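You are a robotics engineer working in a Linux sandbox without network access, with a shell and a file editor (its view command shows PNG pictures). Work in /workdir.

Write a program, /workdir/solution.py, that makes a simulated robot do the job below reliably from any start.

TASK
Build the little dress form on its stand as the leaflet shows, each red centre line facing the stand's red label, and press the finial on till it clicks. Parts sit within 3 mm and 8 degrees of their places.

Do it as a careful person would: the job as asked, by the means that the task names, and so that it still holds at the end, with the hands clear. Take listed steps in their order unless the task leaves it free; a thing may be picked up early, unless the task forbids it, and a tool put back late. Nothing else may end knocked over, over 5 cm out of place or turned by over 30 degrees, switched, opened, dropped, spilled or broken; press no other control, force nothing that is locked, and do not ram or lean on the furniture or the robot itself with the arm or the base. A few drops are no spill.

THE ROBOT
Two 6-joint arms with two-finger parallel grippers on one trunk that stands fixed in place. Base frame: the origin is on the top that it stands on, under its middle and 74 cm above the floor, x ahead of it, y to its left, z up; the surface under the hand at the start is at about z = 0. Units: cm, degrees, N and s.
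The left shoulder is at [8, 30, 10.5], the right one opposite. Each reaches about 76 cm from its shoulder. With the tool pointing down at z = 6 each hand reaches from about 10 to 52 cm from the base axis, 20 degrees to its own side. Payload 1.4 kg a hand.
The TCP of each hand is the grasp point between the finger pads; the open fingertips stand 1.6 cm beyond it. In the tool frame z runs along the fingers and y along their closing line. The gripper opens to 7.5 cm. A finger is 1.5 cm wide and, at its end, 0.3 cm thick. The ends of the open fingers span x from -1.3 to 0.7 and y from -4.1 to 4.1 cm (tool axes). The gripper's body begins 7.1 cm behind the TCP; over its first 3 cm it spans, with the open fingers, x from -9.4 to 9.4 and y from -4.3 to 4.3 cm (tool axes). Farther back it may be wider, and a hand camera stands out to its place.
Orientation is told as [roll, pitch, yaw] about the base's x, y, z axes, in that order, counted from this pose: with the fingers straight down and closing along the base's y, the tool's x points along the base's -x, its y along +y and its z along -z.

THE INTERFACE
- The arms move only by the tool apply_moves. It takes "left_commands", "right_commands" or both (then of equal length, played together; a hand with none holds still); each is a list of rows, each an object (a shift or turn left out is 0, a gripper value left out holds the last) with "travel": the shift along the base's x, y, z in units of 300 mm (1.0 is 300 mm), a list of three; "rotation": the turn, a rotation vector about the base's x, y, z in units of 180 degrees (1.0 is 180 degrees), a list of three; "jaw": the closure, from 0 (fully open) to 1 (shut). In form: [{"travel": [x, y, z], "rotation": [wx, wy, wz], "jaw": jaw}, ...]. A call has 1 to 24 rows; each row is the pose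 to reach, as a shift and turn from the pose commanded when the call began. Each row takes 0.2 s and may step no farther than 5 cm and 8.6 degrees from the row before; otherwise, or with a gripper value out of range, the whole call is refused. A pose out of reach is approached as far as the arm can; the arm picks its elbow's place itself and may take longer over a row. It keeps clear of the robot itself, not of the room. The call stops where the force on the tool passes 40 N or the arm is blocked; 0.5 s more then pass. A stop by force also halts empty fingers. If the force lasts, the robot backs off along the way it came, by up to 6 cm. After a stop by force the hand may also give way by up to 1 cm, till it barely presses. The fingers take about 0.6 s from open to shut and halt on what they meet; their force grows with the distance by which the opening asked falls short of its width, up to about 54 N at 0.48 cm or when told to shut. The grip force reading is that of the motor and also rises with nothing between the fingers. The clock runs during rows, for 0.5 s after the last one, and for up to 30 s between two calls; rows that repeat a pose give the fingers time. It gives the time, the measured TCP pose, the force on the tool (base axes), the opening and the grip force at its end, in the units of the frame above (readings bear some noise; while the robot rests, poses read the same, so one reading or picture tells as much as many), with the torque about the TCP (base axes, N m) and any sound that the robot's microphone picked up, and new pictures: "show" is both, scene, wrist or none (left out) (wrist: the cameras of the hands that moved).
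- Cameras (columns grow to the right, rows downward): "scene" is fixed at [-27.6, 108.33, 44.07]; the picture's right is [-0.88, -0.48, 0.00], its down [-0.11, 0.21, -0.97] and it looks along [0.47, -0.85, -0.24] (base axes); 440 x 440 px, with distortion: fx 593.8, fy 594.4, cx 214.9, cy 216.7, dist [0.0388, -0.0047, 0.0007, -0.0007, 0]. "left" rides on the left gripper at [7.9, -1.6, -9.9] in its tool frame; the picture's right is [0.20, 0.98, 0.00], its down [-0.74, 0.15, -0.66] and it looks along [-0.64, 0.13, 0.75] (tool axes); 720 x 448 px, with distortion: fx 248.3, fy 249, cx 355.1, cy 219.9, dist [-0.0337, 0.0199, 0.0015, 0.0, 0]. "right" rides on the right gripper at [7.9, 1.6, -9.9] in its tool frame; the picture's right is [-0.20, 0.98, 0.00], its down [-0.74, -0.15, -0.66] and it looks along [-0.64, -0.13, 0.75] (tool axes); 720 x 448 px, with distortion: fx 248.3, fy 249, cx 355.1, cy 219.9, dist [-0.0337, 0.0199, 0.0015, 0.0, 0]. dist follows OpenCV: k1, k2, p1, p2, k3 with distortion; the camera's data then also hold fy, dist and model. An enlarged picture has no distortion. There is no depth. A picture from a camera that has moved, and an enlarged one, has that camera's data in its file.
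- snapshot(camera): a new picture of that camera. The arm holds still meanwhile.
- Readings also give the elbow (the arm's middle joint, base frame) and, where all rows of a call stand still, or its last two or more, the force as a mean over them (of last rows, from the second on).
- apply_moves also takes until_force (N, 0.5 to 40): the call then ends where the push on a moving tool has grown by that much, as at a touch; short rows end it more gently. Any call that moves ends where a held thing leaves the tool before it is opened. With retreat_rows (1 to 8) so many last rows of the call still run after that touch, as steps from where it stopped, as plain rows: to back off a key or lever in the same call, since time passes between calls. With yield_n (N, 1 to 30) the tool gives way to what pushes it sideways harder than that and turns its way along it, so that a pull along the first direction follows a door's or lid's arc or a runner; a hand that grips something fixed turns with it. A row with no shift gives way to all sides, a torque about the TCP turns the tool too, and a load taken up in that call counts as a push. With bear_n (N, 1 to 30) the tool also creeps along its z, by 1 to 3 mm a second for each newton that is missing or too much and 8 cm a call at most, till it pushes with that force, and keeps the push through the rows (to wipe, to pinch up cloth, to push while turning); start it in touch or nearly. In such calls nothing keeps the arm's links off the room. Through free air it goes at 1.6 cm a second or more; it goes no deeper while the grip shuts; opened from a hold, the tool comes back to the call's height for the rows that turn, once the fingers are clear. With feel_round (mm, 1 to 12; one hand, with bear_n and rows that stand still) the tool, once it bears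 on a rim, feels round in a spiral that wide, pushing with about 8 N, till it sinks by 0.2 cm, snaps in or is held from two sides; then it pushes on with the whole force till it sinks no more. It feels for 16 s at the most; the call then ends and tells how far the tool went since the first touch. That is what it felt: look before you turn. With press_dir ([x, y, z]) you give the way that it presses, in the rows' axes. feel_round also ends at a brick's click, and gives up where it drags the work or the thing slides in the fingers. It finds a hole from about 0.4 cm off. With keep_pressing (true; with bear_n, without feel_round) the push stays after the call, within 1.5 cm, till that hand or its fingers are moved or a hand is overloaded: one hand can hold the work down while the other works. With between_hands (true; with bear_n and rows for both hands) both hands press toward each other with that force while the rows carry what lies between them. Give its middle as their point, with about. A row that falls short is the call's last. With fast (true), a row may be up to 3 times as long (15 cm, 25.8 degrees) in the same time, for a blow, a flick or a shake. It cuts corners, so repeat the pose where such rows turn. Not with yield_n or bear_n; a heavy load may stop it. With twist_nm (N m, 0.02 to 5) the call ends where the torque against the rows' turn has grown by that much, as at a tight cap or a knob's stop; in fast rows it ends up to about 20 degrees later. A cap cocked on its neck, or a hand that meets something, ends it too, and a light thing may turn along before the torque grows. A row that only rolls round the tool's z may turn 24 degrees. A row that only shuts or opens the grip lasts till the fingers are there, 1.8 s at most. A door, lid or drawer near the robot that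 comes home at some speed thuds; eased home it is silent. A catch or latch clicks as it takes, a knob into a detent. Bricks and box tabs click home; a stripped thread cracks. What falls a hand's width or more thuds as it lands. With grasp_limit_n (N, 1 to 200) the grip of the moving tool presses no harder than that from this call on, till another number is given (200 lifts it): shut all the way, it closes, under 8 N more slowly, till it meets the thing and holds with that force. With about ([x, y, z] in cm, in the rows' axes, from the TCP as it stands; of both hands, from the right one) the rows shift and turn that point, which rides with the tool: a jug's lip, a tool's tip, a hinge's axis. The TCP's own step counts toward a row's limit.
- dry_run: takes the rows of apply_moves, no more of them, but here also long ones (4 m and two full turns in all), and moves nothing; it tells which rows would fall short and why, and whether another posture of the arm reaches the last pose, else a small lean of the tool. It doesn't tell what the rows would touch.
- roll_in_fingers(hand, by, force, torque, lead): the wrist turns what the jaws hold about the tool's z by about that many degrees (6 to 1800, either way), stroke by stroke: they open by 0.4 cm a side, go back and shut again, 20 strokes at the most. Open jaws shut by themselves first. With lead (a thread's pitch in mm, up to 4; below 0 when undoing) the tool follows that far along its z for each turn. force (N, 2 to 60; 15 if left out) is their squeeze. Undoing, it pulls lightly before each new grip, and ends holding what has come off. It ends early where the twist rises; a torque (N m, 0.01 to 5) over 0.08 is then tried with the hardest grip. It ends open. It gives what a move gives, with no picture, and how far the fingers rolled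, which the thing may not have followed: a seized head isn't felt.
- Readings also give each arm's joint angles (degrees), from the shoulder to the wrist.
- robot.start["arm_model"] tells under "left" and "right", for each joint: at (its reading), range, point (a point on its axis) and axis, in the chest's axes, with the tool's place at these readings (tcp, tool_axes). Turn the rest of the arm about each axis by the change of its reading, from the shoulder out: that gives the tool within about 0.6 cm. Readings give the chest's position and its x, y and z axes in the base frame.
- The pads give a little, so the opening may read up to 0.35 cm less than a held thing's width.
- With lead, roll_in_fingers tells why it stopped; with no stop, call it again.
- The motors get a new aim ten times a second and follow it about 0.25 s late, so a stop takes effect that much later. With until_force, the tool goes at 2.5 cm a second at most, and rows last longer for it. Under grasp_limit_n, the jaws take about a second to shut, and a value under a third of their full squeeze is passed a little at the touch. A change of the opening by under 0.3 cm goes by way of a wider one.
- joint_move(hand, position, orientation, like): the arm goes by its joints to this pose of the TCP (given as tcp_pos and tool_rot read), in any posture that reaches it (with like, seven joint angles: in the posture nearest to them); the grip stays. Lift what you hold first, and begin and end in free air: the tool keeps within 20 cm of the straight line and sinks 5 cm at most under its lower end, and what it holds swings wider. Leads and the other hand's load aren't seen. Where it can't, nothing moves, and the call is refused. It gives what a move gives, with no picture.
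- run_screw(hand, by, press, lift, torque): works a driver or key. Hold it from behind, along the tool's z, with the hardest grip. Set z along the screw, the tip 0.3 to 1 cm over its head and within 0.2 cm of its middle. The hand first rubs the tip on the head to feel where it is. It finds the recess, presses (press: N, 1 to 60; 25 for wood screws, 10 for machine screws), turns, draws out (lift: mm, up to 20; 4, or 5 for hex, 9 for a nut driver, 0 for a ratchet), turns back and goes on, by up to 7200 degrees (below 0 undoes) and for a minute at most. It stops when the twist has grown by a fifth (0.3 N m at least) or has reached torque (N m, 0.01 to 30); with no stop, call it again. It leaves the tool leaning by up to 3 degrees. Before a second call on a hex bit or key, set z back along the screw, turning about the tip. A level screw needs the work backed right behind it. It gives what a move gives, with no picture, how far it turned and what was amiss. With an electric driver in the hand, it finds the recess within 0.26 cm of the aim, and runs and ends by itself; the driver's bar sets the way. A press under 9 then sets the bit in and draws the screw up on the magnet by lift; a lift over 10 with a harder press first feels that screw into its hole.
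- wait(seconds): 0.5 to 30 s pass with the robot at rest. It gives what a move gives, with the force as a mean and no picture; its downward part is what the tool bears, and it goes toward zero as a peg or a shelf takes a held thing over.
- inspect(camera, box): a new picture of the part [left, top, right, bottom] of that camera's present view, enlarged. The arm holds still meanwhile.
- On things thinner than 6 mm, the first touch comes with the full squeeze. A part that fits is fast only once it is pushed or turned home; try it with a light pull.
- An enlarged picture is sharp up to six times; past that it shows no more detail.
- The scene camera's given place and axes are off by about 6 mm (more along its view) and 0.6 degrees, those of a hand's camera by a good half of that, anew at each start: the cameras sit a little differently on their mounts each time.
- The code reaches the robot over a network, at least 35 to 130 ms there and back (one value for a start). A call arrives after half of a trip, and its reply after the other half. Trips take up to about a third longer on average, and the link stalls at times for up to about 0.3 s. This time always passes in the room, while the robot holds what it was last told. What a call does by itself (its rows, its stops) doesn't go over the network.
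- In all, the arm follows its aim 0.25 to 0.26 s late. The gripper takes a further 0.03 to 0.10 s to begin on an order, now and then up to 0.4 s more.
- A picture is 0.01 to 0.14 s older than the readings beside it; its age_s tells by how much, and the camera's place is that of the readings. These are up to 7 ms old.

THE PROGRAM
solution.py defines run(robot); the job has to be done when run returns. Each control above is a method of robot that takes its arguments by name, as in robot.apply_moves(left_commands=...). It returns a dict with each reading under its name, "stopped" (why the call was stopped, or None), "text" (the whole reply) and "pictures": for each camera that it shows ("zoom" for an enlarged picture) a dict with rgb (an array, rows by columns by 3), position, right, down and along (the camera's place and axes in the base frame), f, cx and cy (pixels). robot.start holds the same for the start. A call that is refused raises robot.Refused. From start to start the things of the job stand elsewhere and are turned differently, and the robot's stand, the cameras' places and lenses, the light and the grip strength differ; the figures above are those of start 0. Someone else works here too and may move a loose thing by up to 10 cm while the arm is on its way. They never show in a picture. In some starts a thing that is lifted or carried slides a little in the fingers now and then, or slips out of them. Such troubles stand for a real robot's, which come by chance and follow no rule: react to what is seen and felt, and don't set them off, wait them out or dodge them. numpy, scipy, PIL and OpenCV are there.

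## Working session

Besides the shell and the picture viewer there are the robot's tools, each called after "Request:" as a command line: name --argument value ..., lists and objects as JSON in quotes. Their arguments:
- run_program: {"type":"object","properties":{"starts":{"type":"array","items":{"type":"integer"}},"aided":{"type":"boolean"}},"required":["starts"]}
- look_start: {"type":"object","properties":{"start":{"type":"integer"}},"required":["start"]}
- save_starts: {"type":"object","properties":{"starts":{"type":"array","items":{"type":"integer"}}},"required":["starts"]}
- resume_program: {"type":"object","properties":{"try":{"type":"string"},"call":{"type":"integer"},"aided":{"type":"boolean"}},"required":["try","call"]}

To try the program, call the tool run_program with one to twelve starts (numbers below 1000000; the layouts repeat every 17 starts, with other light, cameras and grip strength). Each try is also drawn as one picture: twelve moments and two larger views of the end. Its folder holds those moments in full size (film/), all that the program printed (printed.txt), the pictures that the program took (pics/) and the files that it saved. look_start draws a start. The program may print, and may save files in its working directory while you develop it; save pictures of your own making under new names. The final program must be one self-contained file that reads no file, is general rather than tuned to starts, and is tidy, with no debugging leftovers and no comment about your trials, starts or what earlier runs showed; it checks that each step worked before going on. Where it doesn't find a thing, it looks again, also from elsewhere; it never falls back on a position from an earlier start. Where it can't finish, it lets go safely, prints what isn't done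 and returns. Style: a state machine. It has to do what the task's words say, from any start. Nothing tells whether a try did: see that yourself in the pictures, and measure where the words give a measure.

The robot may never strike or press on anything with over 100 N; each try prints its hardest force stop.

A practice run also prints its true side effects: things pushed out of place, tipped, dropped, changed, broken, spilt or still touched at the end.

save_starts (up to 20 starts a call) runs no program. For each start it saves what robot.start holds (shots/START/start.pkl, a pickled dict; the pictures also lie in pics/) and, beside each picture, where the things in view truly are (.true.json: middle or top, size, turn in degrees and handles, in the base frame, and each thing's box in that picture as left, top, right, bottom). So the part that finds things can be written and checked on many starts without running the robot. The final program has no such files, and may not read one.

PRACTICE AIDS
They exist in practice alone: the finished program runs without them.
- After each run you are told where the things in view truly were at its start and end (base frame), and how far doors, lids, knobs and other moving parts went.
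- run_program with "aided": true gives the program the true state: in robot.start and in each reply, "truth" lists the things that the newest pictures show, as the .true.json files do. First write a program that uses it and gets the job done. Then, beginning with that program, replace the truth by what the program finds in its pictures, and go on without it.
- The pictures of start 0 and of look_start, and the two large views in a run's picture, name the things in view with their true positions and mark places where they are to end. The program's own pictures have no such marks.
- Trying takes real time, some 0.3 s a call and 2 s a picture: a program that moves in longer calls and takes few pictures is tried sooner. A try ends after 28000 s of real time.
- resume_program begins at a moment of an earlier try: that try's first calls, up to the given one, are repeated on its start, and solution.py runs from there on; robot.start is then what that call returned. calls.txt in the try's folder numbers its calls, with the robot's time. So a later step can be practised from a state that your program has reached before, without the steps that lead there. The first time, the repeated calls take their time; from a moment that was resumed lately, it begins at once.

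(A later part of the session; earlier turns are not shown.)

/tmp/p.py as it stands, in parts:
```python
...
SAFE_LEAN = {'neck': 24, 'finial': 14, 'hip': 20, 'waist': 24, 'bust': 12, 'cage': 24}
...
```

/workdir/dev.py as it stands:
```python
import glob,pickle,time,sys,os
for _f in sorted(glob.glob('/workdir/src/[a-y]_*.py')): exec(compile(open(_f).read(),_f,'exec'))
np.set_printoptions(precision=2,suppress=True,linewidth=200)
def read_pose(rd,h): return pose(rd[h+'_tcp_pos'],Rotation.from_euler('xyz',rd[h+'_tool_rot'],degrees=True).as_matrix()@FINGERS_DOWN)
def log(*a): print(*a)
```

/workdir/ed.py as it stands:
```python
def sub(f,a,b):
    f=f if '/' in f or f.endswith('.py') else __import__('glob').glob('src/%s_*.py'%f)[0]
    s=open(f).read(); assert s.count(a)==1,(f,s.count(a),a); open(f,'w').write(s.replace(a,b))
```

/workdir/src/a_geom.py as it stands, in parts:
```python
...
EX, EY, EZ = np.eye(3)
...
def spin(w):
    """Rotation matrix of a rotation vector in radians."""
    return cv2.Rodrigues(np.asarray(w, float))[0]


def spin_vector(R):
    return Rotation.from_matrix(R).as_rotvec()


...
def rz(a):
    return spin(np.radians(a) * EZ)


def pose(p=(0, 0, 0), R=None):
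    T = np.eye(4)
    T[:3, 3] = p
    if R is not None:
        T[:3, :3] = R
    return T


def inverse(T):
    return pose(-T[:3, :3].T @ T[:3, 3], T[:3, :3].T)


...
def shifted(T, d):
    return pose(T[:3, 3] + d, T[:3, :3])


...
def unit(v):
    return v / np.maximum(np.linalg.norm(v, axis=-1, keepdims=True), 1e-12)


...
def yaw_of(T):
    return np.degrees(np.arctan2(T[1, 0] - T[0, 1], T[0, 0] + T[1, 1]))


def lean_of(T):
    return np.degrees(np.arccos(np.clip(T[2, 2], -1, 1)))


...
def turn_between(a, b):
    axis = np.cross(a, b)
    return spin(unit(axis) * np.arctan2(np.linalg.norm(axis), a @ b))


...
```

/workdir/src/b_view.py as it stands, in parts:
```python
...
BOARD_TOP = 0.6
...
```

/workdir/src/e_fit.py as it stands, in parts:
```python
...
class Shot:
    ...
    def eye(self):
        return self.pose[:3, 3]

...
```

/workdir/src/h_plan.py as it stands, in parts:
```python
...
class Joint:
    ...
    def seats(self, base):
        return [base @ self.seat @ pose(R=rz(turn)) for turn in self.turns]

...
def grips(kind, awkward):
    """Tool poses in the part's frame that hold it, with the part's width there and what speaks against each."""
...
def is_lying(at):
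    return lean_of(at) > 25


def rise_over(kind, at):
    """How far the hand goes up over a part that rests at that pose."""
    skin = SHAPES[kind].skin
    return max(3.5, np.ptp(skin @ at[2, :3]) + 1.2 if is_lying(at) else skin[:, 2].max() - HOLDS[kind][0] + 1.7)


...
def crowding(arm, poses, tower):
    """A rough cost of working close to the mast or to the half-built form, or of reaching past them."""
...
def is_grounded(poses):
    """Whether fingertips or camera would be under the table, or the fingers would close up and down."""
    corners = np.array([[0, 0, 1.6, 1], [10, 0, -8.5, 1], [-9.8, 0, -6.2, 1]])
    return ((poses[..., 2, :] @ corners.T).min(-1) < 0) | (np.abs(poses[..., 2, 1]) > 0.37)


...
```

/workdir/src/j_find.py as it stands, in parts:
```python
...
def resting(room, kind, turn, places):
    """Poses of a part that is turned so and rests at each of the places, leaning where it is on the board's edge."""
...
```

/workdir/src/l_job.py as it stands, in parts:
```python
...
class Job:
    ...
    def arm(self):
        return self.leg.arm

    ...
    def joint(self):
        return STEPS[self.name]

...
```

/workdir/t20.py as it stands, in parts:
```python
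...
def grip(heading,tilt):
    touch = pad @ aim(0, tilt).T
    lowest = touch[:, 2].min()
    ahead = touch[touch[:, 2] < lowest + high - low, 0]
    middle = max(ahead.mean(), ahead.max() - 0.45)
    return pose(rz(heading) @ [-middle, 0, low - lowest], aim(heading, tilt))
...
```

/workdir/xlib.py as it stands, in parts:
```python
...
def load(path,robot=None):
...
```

```bash
cd /workdir && cat src/j_find.py t48.py t49.py; cat e7.py mk.sh brief.sh res.sh
```

```text
# ---------------------------------------------------------------- finding parts

def directions(count):
    z, around = np.linspace(-1, 1, count), 2.39996 * np.arange(count)
    return np.c_[np.sqrt(1 - z * z) * np.cos(around), np.sqrt(1 - z * z) * np.sin(around), z]


SIGHT_LINES = directions(200)

# The share of its outline that pictures must bear out for a part to be worth a look, there, surely there, or plain to see.
FAINT, PRESENT, SURE, PLAIN = 0.24, 0.4, 0.5, 0.62

# The turns that a coarse search has to tell apart, for a part that stands upright.
SEARCH_TURNS = {
    'stand': range(0, 180, 15), 'holder': range(0, 90, 22), 'hip': range(0, 180, 15), 'bust': range(0, 360, 18),
    'waist': range(0, 180, 18), 'cage': range(0, 180, 15), 'arm': range(0, 360, 45), 'neck': (0, 90), 'finial': (0,),
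    'plate': (0,), 'pole': (0, 30, 60),
}


@functools.cache
def sketch(kind, line):
    """Some points of a part's outline as seen along one of the sight lines, and their normals."""
    P, N, _, _ = SHAPES[kind].outline(SHAPES[kind].middle + 30 * SIGHT_LINES[line])
    return np.stack([P, N])[:, np.linspace(0, len(P) - 1, 40).astype(int)].astype('f4')


@functools.cache
def attitudes(kind):
    """The ways, other than upright, in which a part can come to rest."""
    skin, downs = SHAPES[kind].skin - SHAPES[kind].middle, directions(1500)
    height = (skin @ downs.T).max(0)
    found = [-EZ]
    for i in np.argsort(height):
        if height[i] <= height[downs @ downs[i] > 0.97].min() + 0.01 and (found @ downs[i]).max() < 0.75:
            found.append(downs[i])
    return [turn_between(down, -EZ) if down[2] < 0.999 else rx(180) for down in found[1:]]


class EdgeMap:
    """For each pixel of a picture and each of eight directions, how far it is to an edge that runs so."""

    def __init__(self, shot):
        self.shot = shot
        r, g, b = np.moveaxis(shot.lens.tones(1.0), -1, 0)
        channels = np.dstack([(r + g + b) / 3, r - b, 1.4 * (r - g)])
        gx, gy = (cv2.Sobel(channels, cv2.CV_32F, *order) / 8 for order in ((1, 0), (0, 1)))
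        even, odd = (gx * gx - gy * gy).sum(-1), 2 * (gx * gy).sum(-1)
        strength, angle = np.hypot(even, odd) ** 0.5, np.arctan2(odd, even) / 2
        y, x = np.indices(r.shape, 'f4')
        beside = [cv2.remap(strength, x + s * np.cos(angle), y + s * np.sin(angle), cv2.INTER_LINEAR) for s in (-1, 1)]
        blue = cv2.erode(blue_in(shot.lens), np.ones((5, 5), 'u1')) > 0
        edge = (strength >= np.maximum(*beside)) & (strength > max(0.018, 3.5 * np.median(strength))) & ~blue
        self.distance = np.array([cv2.distanceTransform((~edge | (np.cos(2 * angle - k * np.pi / 4) < 0.72)).astype('u1'), cv2.DIST_L2, 3)
                                  for k in range(8)])
        coarse = np.c_[x[::4, ::4].ravel(), y[::4, ::4].ravel()]
        free = shot.sees(carry(shot.pose, 24 * shot.lens.rays(coarse.astype(float))))
        self.free = cv2.resize(free.reshape(x[::4, ::4].shape).astype('u1'), r.shape[::-1], interpolation=cv2.INTER_NEAREST) > 0

    def look_up(self, C):
        """Rows and columns of points in the camera's frame, and whether the picture shows them."""
        uv = self.shot.lens.pixels(C)
        u, v = np.moveaxis(np.clip(uv + 0.5, 0, self.shot.lens.size - 1).astype(int), -1, 0)
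        return v, u, self.free[v, u] & (C[..., 2] > 1)

    def is_bare(self, P):
        """Whether the picture shows the points, and no edge anywhere near them."""
        C = carry(inverse(self.shot.pose), P)
        v, u, shown = self.look_up(C)
        reach = 3.2 * self.shot.lens.f[0] / np.maximum(C[:, 2], 1)
        around = cv2.distanceTransform(self.free.astype('u1'), cv2.DIST_L2, 3)[v, u]
        return shown & (self.distance[:, v, u].min(0) > reach) & (around > reach)

    def match(self, kind, poses, tolerance):
        """For each pose, how much of the outline lies on edges, and how much of it the picture shows."""
        local = (inverse(self.shot.pose) @ poses).astype('f4')
        R, middle = local[:, :3, :3], local[:, :3, :3] @ SHAPES[kind].middle + local[:, :3, 3]
        near = self.shot.lens.shows(self.shot.lens.pixels(middle), -10) & (np.linalg.norm(middle, axis=1) < 58) & (middle[:, 2] > 4)
        hits, total = np.zeros((2, len(poses)))
        if near.any():
            lines, index = np.unique((-(middle[near, None] @ R[near])[:, 0] @ SIGHT_LINES.T).argmax(1), return_inverse=True)
            turned_sketch = np.array([sketch(kind, line) for line in lines])[index] @ R[near, None].swapaxes(-1, -2)
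            C, N = turned_sketch[:, 0] + local[near, None, :3, 3], turned_sketch[:, 1]
            v, u, shown = self.look_up(C)
            way = np.round(np.arctan2(N[..., 1], N[..., 0]) * 8 / np.pi).astype(int) % 8
            miss = self.distance[way, v, u] * C[..., 2] / self.shot.lens.f[0] / tolerance
            hits[near], total[near] = (np.maximum(0, 1 - miss * miss) * shown).mean(1), shown.mean(1)
        return hits, total


def resting(room, kind, turn, places):
    """Poses of a part that is turned so and rests at each of the places, leaning where it is on the board's edge."""
    skin = (SHAPES[kind].skin - SHAPES[kind].middle) @ turn.T
    foot = skin[skin[:, 2] < skin[:, 2].min() + 0.3, :2]
    local = (places - room.board[:3, 3]) @ room.board[:3, :2]
    beyond = np.abs(local) - BOARD_HALF
    outward = (np.sign(local) * (beyond == beyond.max(1, keepdims=True))) @ room.board[:2, :2].T
    beyond, extent = beyond.max(1), foot @ outward.T
    lean = np.where((beyond > 0) & (beyond < -extent.min(0) - 0.1), BOARD_TOP / np.maximum(beyond + extent.max(0), 1.8), 0)
    R = Rotation.from_rotvec(np.cross(EZ, np.c_[outward, 0 * lean]) * lean[:, None]).as_matrix()
    poses = np.tile(np.eye(4), (len(places), 1, 1))
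    poses[:, :3, :3] = R @ turn
    poses[:, :3, 3] = np.c_[places[:, :2], np.where(beyond > 0, lean * extent.max(0), BOARD_TOP)]
    poses[:, :3, 3] -= R @ (turn @ SHAPES[kind].middle + skin[:, 2].min() * EZ)
    return poses


def loose_doubt(room, thing, turn, shift):
    """How far off a loose part may be; where it stands flat, it can neither lean nor float."""
    foot = carry(thing.pose, thing.shape.skin[thing.shape.skin[:, 2] < 0.3])
    inside = room.inside_board(foot)
    if lean_of(thing.pose) < 3 and thing.pose[2, 3] < 1 and (inside.min() > -0.5 * np.ptp(inside) + 0.8 or inside.max() < -0.8):
        return spread([1.5 if thing.kind == 'pole' else 0.25] * 2 + [turn], [shift, shift, 0.04])
    return spread([max(3, turn / 3)] * 2 + [turn], [shift, shift, 0.25])


# The red marks: points along each, the way it faces, and how many degrees round the part its surroundings reach.
MARKS = {kind: (SHAPES[kind].solids[0].front_line(), -EY, sweep)
         for kind, sweep in (('hip', 20), ('waist', 24), ('bust', 22), ('neck', 36))}
MARKS['stand'] = (along_line([0, -3.8, 1.4], [0, -2.6, 1.4]), EZ, 80)


def red_evidence(thing, shots, others):
    """How strongly the pictures speak for the red mark where the thing's pose has it: over 0 for, under 0 against."""
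    line, normal, sweep = MARKS[thing.kind]
    fan = carry(thing.pose, [line @ rz(angle).T for angle in np.linspace(-sweep, sweep, 25)])
    total = 0.0
    for shot in shots:
        facing = unit(shot.eye - fan[12]) @ thing.pose[:3, :3] @ normal
        seen = shot.sees(fan[12], [thing, *others]) & (facing > 0.25)
        if seen.sum() >= 4:
            tones = sample(shot.lens.tones(1.0), shot.project(fan[:, seen]))
            redness = np.median(tones[..., 0] - tones[..., 1], 1)
            contrast = redness[8:17].max() - max(np.median(redness[:7]), np.median(redness[-7:]))
            pixels = min(2, 0.19 * facing[seen].mean() * shot.lens.f[0] / np.linalg.norm(shot.eye - thing.middle))
            total += seen.mean() * pixels * np.clip(contrast / (0.025 * pixels + 0.015) - 1, -0.7, 1)
    return total


def face_front(thing, shots, others):
    """Turns a part about its axis to where the pictures have its red mark; True if that changed its pose."""
    if thing.kind not in MARKS:
        return False
    poses = [thing.pose @ pose(R=rz(turn)) for turn in (ROUND if thing.kind == 'neck' else (0, 180))]
    evidence = np.array([red_evidence(thing.moved(at), shots, others) for at in poses])
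    if evidence.max() - evidence[0] < 0.15 + 0.3 * evidence.max():
        return False
    thing.pose = poses[(ndimage.gaussian_filter1d(evidence, len(poses) / 20, mode='wrap') + evidence / 2).argmax()]
    return True


class Finder:
    """Searches pictures for parts round a place on the table."""

    def __init__(self, room, centre, radius):
        self.room, self.maps = room, []
        self.cells = room.table_cells(centre, radius, 1.0)

    def add(self, shot):
        self.maps.append(EdgeMap(shot))
        self.cells = self.cells[~self.maps[-1].is_bare(self.cells + EZ)]

    def score(self, kind, poses, tolerance):
        hits, total = np.sum([edges.match(kind, poses, tolerance) for edges in self.maps], 0)
        return hits / (total + 0.8)

    def proposals(self, kind, turns, count):
        """The poses, well apart, at which the part's outline lies best on the edges."""
        cells = self.cells
        for thing in self.room.things:
            if (thing.kind, kind) != ('holder', 'pole') and thing.pose[2, 3] < 4:
                cells = cells[thing.gap(cells + 0.6 * EZ) > 0.3]
        if not len(cells):
            return []
        scores = np.array([self.score(kind, resting(self.room, kind, turn, cells), 1.0) for turn in turns])
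        steps = np.array(list(itertools.product((-0.5, 0, 0.5), (-0.5, 0, 0.5), [0])))
        found = []
        for _ in range(4 * count):
            i, j = np.unravel_index(scores.argmax(), scores.shape)
            alike = [np.trace(turn.T @ turns[i]) > 2.3 for turn in turns]
            scores[np.ix_(alike, np.linalg.norm(cells - cells[j], axis=1) < 1.9)] = 0
            poses = np.concatenate([resting(self.room, kind, rz(d) @ turns[i], cells[j] + steps) for d in (-7, 0, 7)])
            fine = self.score(kind, poses, 0.5)
            found.append((fine.max(), poses[fine.argmax()]))
        return [at for score, at in sorted(found, key=lambda item: -item[0])[:count] if score > 0.2]

    def views(self, thing):
        """The pictures that show the thing best."""
        points = carry(thing.pose, thing.shape.skin[::10])
        worth = [edges.shot.sees(points, self.room.things).mean() / np.linalg.norm(edges.shot.eye - thing.middle) for edges in self.maps]
        return [self.maps[i].shot for i in np.argsort(worth)[::-1][:6] if worth[i] > 0.006]

    def verified(self, thing):
        """Fits the part, and tells how far the pictures bear it out."""
        shots = self.views(thing)
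        for reaches in ((0.7, 0.4), (0.25, 0.15)):
            thing.doubt = loose_doubt(self.room, thing, 12, 0.6)
            fit([thing], shots, self.room.things, reaches, cameras=False)
        values = [trace.support() for trace in trace_all([thing], shots, self.room.things, 0.1)]
        return sum(value.mean() for value in values) / (len(values) + 0.5) if len(values) > 1 else 0.0

    def find(self, kind, any_way_up):
        """Yields what could be a part of that kind and isn't known yet, with its support: the likeliest first, none twice."""
        starts = self.proposals(kind, [rz(yaw) for yaw in SEARCH_TURNS[kind]], 3)
        starts += [thing.pose for thing in self.room.things if (thing.kind, kind) == ('holder', 'pole')]
        if any_way_up and kind not in ('stand', 'holder', 'plate'):
            starts += self.proposals(kind, [rz(yaw) @ turn for turn in attitudes(kind) for yaw in range(0, 360, 20)], 6)
        finds = [(thing, self.verified(thing)) for thing in (Thing(kind, SHAPES[kind], at) for at in starts)]
        log('      find', kind, any_way_up, np.round([share for _, share in finds], 2))
        offered = [thing.middle for thing in self.room.things if thing.kind == kind]
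        for thing, share in sorted(finds, key=lambda find: 0.12 * is_lying(find[0].pose) - find[1]):
            if share > FAINT and all(np.linalg.norm(thing.middle - place) > 2 for place in offered):
                offered.append(thing.middle)
                if face_front(thing, [edges.shot for edges in self.maps], self.room.things):
                    self.verified(thing)
                yield thing, share
# offline: can a part that lies after a drop be built in?  t48.py COUNT names...
__name__='x'
exec(open('t25.py').read())
__name__='__main__'
DROPS=pickle.load(open('drops.pkl','rb')); MSG=[]
def log(tag,*a):
    if tag=='STATE': JOB[0]=a[1]
    if VERBOSE: _log(tag,*a)
    if tag=='TROUBLE': MSG.append(str(a[0])[:40] if isinstance(a[0],Trouble) else __import__('traceback').format_exc())
    if tag.strip()=='plan' and a[2]: MSG.append('%s:%s%s'%(a[0][:4],a[2].arm.hand[0],'F' if a[2].final else 'L' if is_lying(a[2].goal) else 'U'))
def search(self):
    self.setbacks[self.name]+=4
    for n in self.eyes.missing: self.parts[n]=self.eyes.last_seen[n]; self.room.things.append(self.parts[n])
    return State.CHOOSE
Job.search=search
_choose=Job.choose
Job.choose=lambda self: State.END if self.want in self.built else _choose(self)
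Job.report=lambda self:None
def case(a):
    global N
    name,seed=a; rng=np.random.default_rng(seed); N=int(rng.integers(17)); del MSG[:]
    job=Job(Fake(N)); JOB[0]=job; survey(job); job.want=name; st=job.parts['stand'].middle
    for n in STEPS:
        if n==name: break
        job.parts[n].pose=job.place_of(n); job.built[n]=1
    for n in STEPS:
        t=job.parts[n]
        if n not in job.built and n!=name and np.linalg.norm((t.middle-st)[:2])<FORM_ZONE and n not in ('cage','hip','waist'):
            s=job.planner.free_spots(t,[st]); t.pose=pose(s[rng.integers(len(s))],rz(rng.uniform(0,360)))
    part=job.parts[name]; home=part.middle.copy(); opts=[T for T in DROPS[part.kind] if lean_of(T)>25]
    for _ in range(500):
        T=opts[rng.integers(len(opts))]; p=home+(st-home)*rng.uniform(0,1)+rng.normal(size=3)*4; p[2]=0
        part.pose=resting(job.room,part.kind,rz(rng.uniform(0,360))@T[:3,:3],p[None])[0]; P=points_of(part,2)
        if min(t.gap(P).min() for t in job.room.things if t is not part)>0.2 and job.room.leaflet_gap(P).min()>0 and np.linalg.norm(P[:,:2],axis=1).min()>6 and min(foot_gap(h,P).min() for h in HANDS)>0: break
    info='%s seed %d layout %d at %s stand %.0f lean %.0f axis %.0f'%(name,seed,N,np.round(part.middle[:2]),np.linalg.norm((part.middle-st)[:2]),lean_of(part.pose),np.degrees(np.arctan2(part.pose[1,2],part.pose[0,2])))
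    for arm in job.rig.arms.values(): job.rig.park(arm)
    t0=time.process_time(); job.name=name; job.run(State.CHOOSE)
    return name in job.built,info+' cpu %.0f '%(time.process_time()-t0)+' '.join(dict.fromkeys(MSG) if len(MSG)>12 else MSG)
if sys.argv[1]=='one': print(case((sys.argv[2].replace('_',' '),int(sys.argv[3]))))
elif sys.argv[1]!='none':
    from multiprocessing import Pool
    for name in sys.argv[2:]:
        name=name.replace('_',' ')
        with Pool(2) as p: res=p.map(case,[(name,s) for s in range(int(sys.argv[1]))],1)
        print(name,sum(r[0] for r in res),'/',len(res),flush=True)
        for ok,info in res:
            if not ok or os.environ.get('ALL'): print('  ','ok ' if ok else 'BAD',info,flush=True)
sys=__import__('sys'); args=sys.argv[1:]; sys.argv[1:]=['none']
exec(open('t48.py').read())
name=args[0].replace('_',' ')
class Stop(Exception): pass
def nl(self,part,joint,seats,detour,keep_off):
    if part is not JOB[0].parts[name]: return _nl(self,part,joint,seats,detour,keep_off)
    print('part',show(part.pose),'middle',part.middle)
    poses,widths,dis=self.choices(part)[0]
    for g in range(len(poses)):
        T=part.pose@poses[g]
        if is_grounded(T): continue
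        r=[]
        for arm in self.rig.arms.values():
            s=strain(arm,T[None])[0]
            r.append('%5.1f %s clr %.2f'%(s,self.can_handle(arm,part,T,widths[g],rise_over(part.kind,part.pose)) if s<99 else '-',self.room.clearance(arm.hand,joints_for(arm.hand,T),opening_for(widths[g]),other=self.parked[OTHER[arm.hand]],ignore=[part]) if s<99 else 0))
        print('  grip head %4.0f tilt %3.0f camup %d w %.1f | world tilt %3.0f'%(np.degrees(np.arctan2(poses[g][0,1],poses[g][1,1])),180-lean_of(poses[g]),poses[g][2,0]>0,widths[g],180-lean_of(T)),r)
    raise Stop
_nl=Planner.next_leg; Planner.next_leg=nl
for s in args[1:]:
    try: case((name,int(s)))
    except Stop: pass
_identify=Eyes.identify
def identify(self,finder):
    r=self.rig.robot; save('finder_%04d.pkl'%r.n,(self,[m.shot for m in finder.maps],finder.cells),r); _identify(self,finder)
Eyes.identify=identify
def run(robot):
    robot=Counter(robot); pickle.dump(robot.start,open('start.pkl','wb')); job=Job(robot)
    import contextlib
    try:
        with open('log.txt','w',buffering=1) as f, contextlib.redirect_stdout(f): job.run()
    finally:
        pickle.dump(CALLS,open('calls.pkl','wb'))
    job.report()
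#!/bin/bash
cat src/[a-y]_*.py xlib.py $1 > solution.py
#!/bin/bash
f=$1/log.txt; [ -f $f ] || f=$1/printed.txt
grep -E "found|plan |TROUBLE|stopped|extra|check |SEARCH|no viewpoint|Not done|built|Traceback|Error|== (RECOVER|WITHDRAW)" $f | cut -c1-${2:-175}
#!/bin/bash
# res.sh state.pkl : solution.py that goes on from a saved state
cat > /tmp/e_res.py <<F
def run(robot):
    path='/workdir/$1'; n,state=os.path.basename(path)[6:-4].split('_',1)
    robot=Counter(robot,int(n)); job=load(path,robot); job.rig.readings.update(robot.start)
    $2
    try: job.run(State[state])
    finally: pickle.dump(CALLS,open('calls.pkl','wb'))
F
./mk.sh /tmp/e_res.py
```

```bash
cd /workdir && grep -c LYING_HOLDS src/h_plan.py; cp -r src src_bak8; cat t25.py; cat xlib.py
```

```text
0
# offline run of the state machine with ideal perception
exec(open('/workdir/fake.py').read())
exec(open('xlib.py').read()); PICS=False
VERBOSE=os.environ.get('V')
_log=log
def log(tag,*a):
    if tag=='STATE': JOB[0]=a[1]
    if VERBOSE: _log(tag,*a)
    elif tag=='TROUBLE': _log(tag,*a)
    elif tag.strip()=='plan': print('  ',a[0],a[1],fmt(a[2]),'%.1f'%time.process_time())
    elif 'viewpoint' in tag: print(tag,*a)
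LYING={}
if os.path.exists('lying.pkl'): LYING=pickle.load(open('lying.pkl','rb'))
def survey(self):
    room=self.room; T=self.rig.robot.truth
    room.board=pose([t['centre'][:2]+[0] for t in T if 'board' in t['name']][0]); th=[]
    for t in T:
        k=tkind(t)
        if k:
            at=truth_pose(k,t)
            if t['tilt']>45: at=LYING.get(N%17,resting(room,k,rz(t['yaw'])@attitudes(k)[0],np.array([t['centre']]))[0])
            th.append(Thing(k,SHAPES[k],at))
        if k=='pole': th.append(Thing('holder',SHAPES['holder'],truth_pose(k,t)))
    th.sort(key=lambda t:t.pose[1,3]); room.things=list(th)
    for name in KIT:
        c=[t for t in th if t.kind==kind_of(name)]
        if c: th.remove(c[0])
        else: c=[Thing(kind_of(name),SHAPES[kind_of(name)],np.eye(4))]; c[0].pose=pose(self.planner.free_spots(c[0],[room.board[:3,3]])[0]); room.things+=c; print('   invented',name)
        self.parts[name]=c[0]
    room.unseen=0
    for h,a in self.rig.arms.items():
        a.anchor=a.shot_of(Lens(self.rig.robot.start['pictures'][h]),a.model.camera(a.motors),spread(1,1)); a.follow([joints_for(h,x,9) for x in (a.tool,lifted(a.tool@pose(R=ry(-22)),6),lookout(h,0))])
    HOOK(self)
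    return State.CHOOSE
HOOK=lambda job:None
Job.survey=survey
Arm.snapshot=lambda self:None
Arm.zoom=lambda self,p:None
Eyes.check_round=lambda self,s:[]
Eyes.confirm=lambda self,t,a:np.eye(4)
Eyes.measure_load=lambda self,*a:np.eye(4)
def refit(self,part,shots,starts,*a): part.pose=starts[1][0]; return 1
Eyes.refit=refit
support=lambda *a:(1,100)
_open=Arm.open_to
Arm.open_to=lambda self,g:_open(self,g or JOB[0].leg.width)
def press(self): self.push(0,10); self.clicked=True; return State.RELEASE
Job.press=press
Job.seat=lambda self:(self.push(0,10),State.RELEASE)[1]
def play(n):
    global N; N=n
    print('--- layout',n); t0=time.process_time(); robot=Fake(n); job=Job(robot); job.run(); print('   legs',job.legs,'clock %.0f calls %d cpu %.0f'%(robot.clock,robot.n,time.process_time()-t0)); return job
if __name__=='__main__':
    for n in map(int,sys.argv[1:]): play(n)

import pickle,time,io,os
np.set_printoptions(precision=2,suppress=True,linewidth=200)
NAMES=dict(hip='hip',waist='waist',bust='bust',neck='neck s',arm='arm',plate='plate',finial='finial',pole='pole',stand='small form',cage='cage')
def tkind(t):
    for k,n in NAMES.items():
        if n in t['name']: return k
def truth_pose(kind,t):
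    off=dict(arm=[.33,0,0],hip=[0,-.13,0],bust=[0,.22,0]).get(kind,[0,0,0])
    return pose(np.r_[t['centre'][:2],max(t['foot_top_z'][0],.6) if t['foot_top_z'][0]>.3 else 0]+rz(t['yaw'])@off,rz(t['yaw']))
_gs=gripper_shape
def gripper_shape(*a):
    s=_gs(*a); s.key=a; return s
def show(T): return '%s yaw %.1f lean %.1f'%(T[:3,3],yaw_of(T),lean_of(T))
KNOWN={'stopped','text','clock','chest position','chest axes','pictures','arm_model','truth'}|{h+'_'+k for h in HANDS for k in ('tcp_pos','tool_rot','force','wrist_torque','finger_gap','grasp_force','joint angles','elbow')}
CALLS=[]; T0=time.time()
class Counter:
    def __init__(self,robot,n=0): self.r=robot; self.n=n; self.start=robot.start; self.Refused=robot.Refused; self.last={}
    def __getattr__(self,name):
        f=getattr(self.r,name)
        def g(**k):
            self.n+=1; t=time.time(); rep=f(**k); self.last=rep; CALLS.append((self.n,name,k,{x:v for x,v in rep.items() if x not in ('pictures','text','arm_model')},time.time()-t))
            extra=[x for x in rep if x not in KNOWN and not any(w in x for w in ('mean force','joints allow','taken','cx and cy'))]
            if extra: print('   [%d] extra'%self.n,{x:rep[x] for x in extra})
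            if rep.get('stopped'): print('   [%d] stopped:'%self.n,rep['stopped'])
            return rep
        return g
def unpack_lens(png,f,centre,dist,cast=0.0):
    return Lens(dict(rgb=cv2.imdecode(png,1),f=f[0],fy=f[1],cx=centre[0],cy=centre[1],dist=dist),cast)
def save(path,obj,robot=None):
    G={id(v):k for k,v in globals().items() if isinstance(v,type) and getattr(v,'__module__',None)==Thing.__module__}
    G.update({id(ROUND):'ROUND',id(SQUARE):'SQUARE'})
    S={id(v):k for k,v in SHAPES.items()}; J={id(v):k for k,v in STEPS.items()}
    class Pk(pickle.Pickler):
        def persistent_id(self,o):
            if robot is not None and o is robot: return ('robot',)
            if id(o) in G: return ('g',G[id(o)])
            if id(o) in S: return ('s',S[id(o)])
            if id(o) in J: return ('j',J[id(o)])
            if isinstance(o,Shape) and hasattr(o,'key'): return ('k',o.key)
            if isinstance(o,Lens):
                if not hasattr(o,'png'): o.png=cv2.imencode('.png',o.rgb)[1]
                return ('l',(o.png,o.f,o.centre,o.distortion,o.cast))
    with open(path,'wb') as f: Pk(f).dump(obj)
def load(path,robot=None):
    lenses={}
    class Un(pickle.Unpickler):
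        def persistent_load(self,p):
            if p[0]=='l':
                if id(p[1][0]) not in lenses: lenses[id(p[1][0])]=unpack_lens(*p[1])
                return lenses[id(p[1][0])]
            return robot if p[0]=='robot' else globals()[p[1]] if p[0]=='g' else SHAPES[p[1]] if p[0]=='s' else STEPS.get(p[1]) if p[0]=='j' else gripper_shape(*p[1])
    return Un(open(path,'rb')).load()
JOB=[None]; NPIC=[0]; PICS=True
def true_of(thing):
    rd=JOB[0].rig.readings if JOB[0] else {}
    c=[t for t in rd.get('truth') or [] if tkind(t)==thing.kind]; b=TRUEBOARD
    if not c or not b: return ''
    T=pose(b[0])@inverse(JOB[0].room.board)@thing.pose; P=carry(T,thing.shape.skin); m=(P.max(0)+P.min(0))/2 if is_lying(T) else carry(T,thing.shape.middle)
    t=min(c,key=lambda t:np.linalg.norm(t['centre']-m))
    return ' TRUE d%s yaw %.0f tilt %.0f'%(m-t['centre'],t['yaw'],t['tilt'])+' (own yaw %.0f)'%yaw_of(T)
TRUEBOARD=[]
def overlay(shot,things,others=()):
    im=np.ascontiguousarray(shot.lens.rgb[...,::-1])
    for tr in trace_all(things,[shot],others,0.1):
        for u,s in zip(shot.project(tr.P),tr.support()):
            cv2.circle(im,(int(u[0]*16),int(u[1]*16)),14,(0,255,0) if s>.4 else (255,0,255),-1,cv2.LINE_AA,4)
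    return im
def fmt(x):
    if isinstance(x,Thing): return x.kind+' '+show(x.pose)+true_of(x)
    if isinstance(x,Leg): return '%s grip yaw %.0f tilt %.0f w %.1f %s %s'%(x.arm.hand,yaw_of(x.grip@pose(R=FINGERS_DOWN)),180-lean_of(x.grip),x.width,'FINAL' if x.final else 'stage',show(x.goal))
    return str(x)
def log(tag,*a):
    job=JOB[0]
    if tag=='STATE':
        job=JOB[0]=a[1]; r=job.rig.robot
        if not TRUEBOARD: TRUEBOARD.extend([t['centre'][:2]+[0] for t in r.start.get('truth') or [] if 'board' in t['name']][:1])
        print('==',a[0].name,job.name,'call',r.n,'clock',job.rig.readings.get('clock'),'real %.0f cpu %.0f'%(time.time()-T0,time.process_time()),flush=True)
        if PICS and a[0].name in ('CHOOSE','SEARCH','RECOVER','AUDIT'): save('state_%04d_%s.pkl'%(r.n,a[0].name),job,r)
    elif tag=='TROUBLE':
        print(tag,repr(a[0]))
        if not isinstance(a[0],Trouble): import traceback; print(traceback.format_exc())
    elif tag.strip()=='refit':
        kind,s,trial,shots,others=a; NPIC[0]+=1; n=job.rig.robot.n if job else 0
        print(tag,s,'#%d'%n,fmt(trial[0]))
        if PICS:
            cv2.imwrite('fit_%04d_%s.jpg'%(n,kind),np.hstack([overlay(z,trial,others) for z in shots[:3]]),[cv2.IMWRITE_JPEG_QUALITY,80])
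    else: print(tag,*map(fmt,a))
```

```bash
cd /workdir && PYTHONPATH=. python /tmp/p.py && cat > /tmp/p2.py <<'EOF'
from ed import sub
sub('h','''        for choices in self.choices(part):
            leg = self.first_leg(part, choices, seats, joint.hover, stops, detour, tower)
            if leg:
                return leg
        if is_lying(part.pose):
            rests = np.concatenate([resting(self.room, part.kind, turn @ part.pose[:3, :3], spots) for turn in turns])
            leg = self.first_leg(part, choices, stops, rise_over(part.kind, np.eye(4)), rests, 0, tower)
            if leg:
                leg.final = False
        return leg

    def choices(self, part):
        """The sets of grips to try one after the other: the usual ones, then also the awkward ones; or the present hold."""
        usual, holder = grips(part.kind, False), self.rig.holder
        if holder:
            extra = [inverse(holder.load.pose)[None], [holder.gap], [0]]
        else:
            extra = [column[~is_grounded(part.pose @ grips(part.kind, True)[0])] for column in grips(part.kind, True)]
        widened = [np.concatenate(pair) for pair in zip(usual, extra)]
        return [widened] if holder or is_lying(part.pose) else [usual, widened]

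    def first_leg(self, part, choices, goals, hover, stops, detour, tower):
        """The first leg of the cheapest way to one of the goals, straight or by one of the stops."""
        (poses, widths, dislike), holder = choices, self.rig.holder
        arms, places, first_stop = list(self.rig.arms.values()), np.array([part.pose, *goals, *stops]), 1 + len(goals)
        rises = [hover if 0 < i < first_stop else rise_over(part.kind, at) for i, at in enumerate(places)]
''','''        for choices in self.choices(part):
            leg = self.first_leg(part, choices, seats, joint.hover, stops, detour, tower)
            if leg:
                return leg
        if not (is_lying(part.pose) or self.rig.holder):
            return None

        def spread_out(attitude):
            return [at for turn in turns for at in resting(self.room, part.kind, turn @ attitude, spots)]

        attitude, choices = part.pose[:3, :3], choices + lying_grips(part) * (not self.rig.holder)
        righting = spin_vector(turn_between(attitude[:, 2], EZ))
        leaning = spin(righting - unit(righting) * np.radians(SAFE_LEAN.get(part.kind, 0))) @ attitude
        rests = spread_out(attitude)
        leg = self.first_leg(part, choices, stops + spread_out(leaning) * (part.kind in SAFE_LEAN), None, rests, 0, tower)
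        return leg or self.rig.holder and self.first_leg(part, choices, rests, None, [], 0, tower)

    def choices(self, part):
        """The lists of grips to try one after the other: the usual ones, then also the awkward ones; or the present hold."""
        usual, holder = grips(part.kind, False), self.rig.holder
        if holder:
            return [usual + [(inverse(holder.load.pose), holder.gap, 0)]]
        widened = usual + [grip for grip in grips(part.kind, True) if not is_grounded(part.pose @ grip[0])]
        return [widened] if is_lying(part.pose) else [usual, widened]

    def first_leg(self, part, choices, goals, hover, stops, detour, tower):
        """The first leg of the cheapest way to one of the goals, straight or by a stop. Goals with a hover are seats."""
        (poses, widths, dislike), holder = map(np.array, zip(*choices)), self.rig.holder
        arms, places, first_stop = list(self.rig.arms.values()), np.array([part.pose, *goals, *stops]), 1 + len(goals)
        are_seats = [hover is not None and 0 < i < first_stop for i in range(len(places))]
        rises = [hover if is_seat else rise_over(part.kind, at) for is_seat, at in zip(are_seats, places)]
''')
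sub('h','''            costs[i, a] = 2 * effort + dislike if i and at[2, 3] > 1 else effort + crowding(arm, work, tower) + dislike / 2
''','''            costs[i, a] = 2 * effort + dislike if are_seats[i] else effort + crowding(arm, work, tower) + dislike / 2
            costs[i, a] += lean_of(at) / 10 * (0 < i < first_stop)
''')
sub('h','''places[goal], not stop)''','''places[goal], are_seats[goal])''')
sub('h','''    return [np.array(column) for column in zip(*found)]
''','''    return found
''')
sub('h','''(np.abs(poses[..., 2, 1]) > 0.37)''','''(np.abs(poses[..., 2, 1]) > 0.46)''')
sub('l','''        part.pose = shifted(leg.goal, (arm.tool - down)[:3, 3] * [1, 1, 0])
''','''        rocked_back = leg.goal if is_lying(leg.goal) else pose([*leg.goal[:2, 3], BOARD_TOP], rz(yaw_of(leg.goal)))
        part.pose = shifted(rocked_back, (arm.tool - down)[:3, 3] * [1, 1, 0])
''')
sub('l','''        return leg is not None
''','''        return bool(leg)
''')
EOF
PYTHONPATH=. python /tmp/p2.py; grep -n "grips(" src/*.py | head -20; cat fake.py | head -20
export OMP_NUM_THREADS=1; time timeout 550 python t48.py 12 neck
```

```text
src/h_plan.py:91:def grips(kind, awkward):
src/h_plan.py:110:def lying_grips(part):
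src/h_plan.py:205:        attitude, choices = part.pose[:3, :3], choices + lying_grips(part) * (not self.rig.holder)
src/h_plan.py:214:        usual, holder = grips(part.kind, False), self.rig.holder
src/h_plan.py:217:        widened = usual + [grip for grip in grips(part.kind, True) if not is_grounded(part.pose @ grip[0])]
exec(open('/workdir/dev.py').read())
import json
class Fake:
    """kinematic stand-in for planning tests"""
    def __init__(self,n):
        st=pickle.load(open('/workdir/shots/%d/start.pkl'%n,'rb')); self.start=st; self.rd={k:v for k,v in st.items()}
        T={}
        for c in ['scene','left','right']:
            for t in json.load(open(f'/workdir/shots/{n}/pics/000_{c}.true.json'))['things']: T[(t['name'],tuple(t['centre']))]=t
        self.truth=list(T.values()); self.clock=0; self.n=0
    def apply_moves(self,**k):
        self.n+=1
        for h in HANDS:
            rows=k.get(h+'_commands')
            if not rows: continue
            T0=read_pose(self.rd,h); prev=np.zeros(6); assert len(rows)<=24
            for r in rows:
                d=np.r_[np.array(r.get('rotation',[0,0,0]))*np.pi,np.array(r.get('travel',[0,0,0]))*30]
                dd=apart(nudged(T0,d),nudged(T0,prev)); assert dd[0]<=5 and dd[1]<=8.6,dd; prev=d
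                q=joints_for(h,nudged(T0,d),9)
   invented second arm
   invented finial
   invented finial
   invented second arm
   invented hip
neck 11 / 12
   BAD neck seed 9 layout 7 at [38.  3.] stand 6 lean 98 axis -96 cpu 11 there is no way to take the neck there is no way to take the neck there is no way to take the neck
real	3m35.204s
user	5m48.282s
sys	0m0.193s
```

```bash
cd /workdir && export OMP_NUM_THREADS=1; (timeout 1500 python t48.py 12 hip bust waist finial > /tmp/t48a.txt 2>&1 &) ; sleep 570; grep -v invented /tmp/t48a.txt | cut -c1-260
```

```text
hip 12 / 12
bust 12 / 12
waist 11 / 12
   BAD waist seed 3 layout 13 at [14. 27.] stand 34 lean 89 axis -14 cpu 4 firs:lU there is no way to take the waist there is no way to take the waist there is no way to take the waist
finial 11 / 12
   BAD finial seed 4 layout 12 at [27. -6.] stand 8 lean 85 axis 62 cpu 16 there is no way to take the finial there is no way to take the finial there is no way to take the finial
```

```bash
cd /workdir && export OMP_NUM_THREADS=1; (timeout 200 python t25.py 0 3 > /tmp/a.txt 2>&1 &); timeout 200 python t25.py 11 7 > /tmp/b.txt 2>&1; sleep 5; cut -c1-150 /tmp/a.txt /tmp/b.txt | grep -vE "FINAL" ; ./mk.sh e7.py; python -c "import ast;ast.parse(open('solution.py').read())"
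```

```text
--- layout 0
   second arm 4 left grip yaw 0 tilt 0 w 2.7 stage [41.6 28.   0.6] yaw 100.0 lean 0.0 11.2
The form is built and the finial has clicked.
   legs 12 clock 389 calls 267 cpu 21
--- layout 3
   second arm -inf left grip yaw 0 tilt 10 w 2.7 stage [21.6 28.   0.6] yaw 60.0 lean 0.0 21.4
   plate -inf right grip yaw 135 tilt 10 w 3.0 stage [ 21.6 -22.    0.6] yaw 0.0 lean 0.0 21.7
   cage 4 left grip yaw 0 tilt 5 w 5.4 stage [26.6 -7.   0.6] yaw -60.0 lean 0.0 23.0
   first arm 4 right grip yaw 0 tilt 5 w 2.7 stage [ 21.6 -12.    0.6] yaw -60.0 lean 0.0 31.6
   second arm 4 left grip yaw 0 tilt 5 w 2.7 stage [36.6 38.   0.6] yaw 120.0 lean 0.0 34.1
   neck 4 left grip yaw 60 tilt 10 w 2.7 stage [31.6 33.   0.6] yaw -40.0 lean 0.0 36.6
The form is built and the finial has clicked.
   legs 17 clock 515 calls 346 cpu 23
--- layout 11
   second arm -inf left grip yaw 0 tilt 10 w 2.7 stage [21.6 28.   0.6] yaw 60.0 lean 0.0 1.0
   finial -inf left grip yaw -105 tilt 15 w 2.2 stage [21.6 -7.   0.6] yaw 40.0 lean 0.0 1.9
   hip 4 right grip yaw -90 tilt 15 w 2.4 stage [ 21.6 -17.    0.6] yaw -160.0 lean 0.0 6.5
   first arm 4 left grip yaw 180 tilt 45 w 2.7 stage [ 26.6 -17.    0.6] yaw 140.0 lean 0.0 15.1
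   second arm 4 left grip yaw 0 tilt 5 w 2.7 stage [36.6 38.   0.6] yaw 120.0 lean 0.0 22.3
The form is built and the finial has clicked.
   legs 16 clock 501 calls 331 cpu 33
--- layout 7
   invented second arm
   neck -inf left grip yaw 45 tilt 15 w 2.6 stage [41.6 33.   0.6] yaw -40.0 lean 0.0 33.8
   finial -inf right grip yaw -105 tilt 10 w 2.2 stage [ 21.6 -17.    0.6] yaw 140.0 lean 0.0 34.6
   waist 4 left grip yaw 0 tilt 10 w 1.1 stage [31.6 33.   0.6] yaw 0.0 lean 0.0 39.6
   first arm 4 left grip yaw 0 tilt 10 w 2.7 stage [26.6 23.   0.6] yaw -120.0 lean 0.0 43.1
   second arm 4 right grip yaw 0 tilt 10 w 2.7 stage [ 26.6 -27.    0.6] yaw 100.0 lean 0.0 50.1
The form is built and the finial has clicked.
   legs 16 clock 508 calls 333 cpu 32
```

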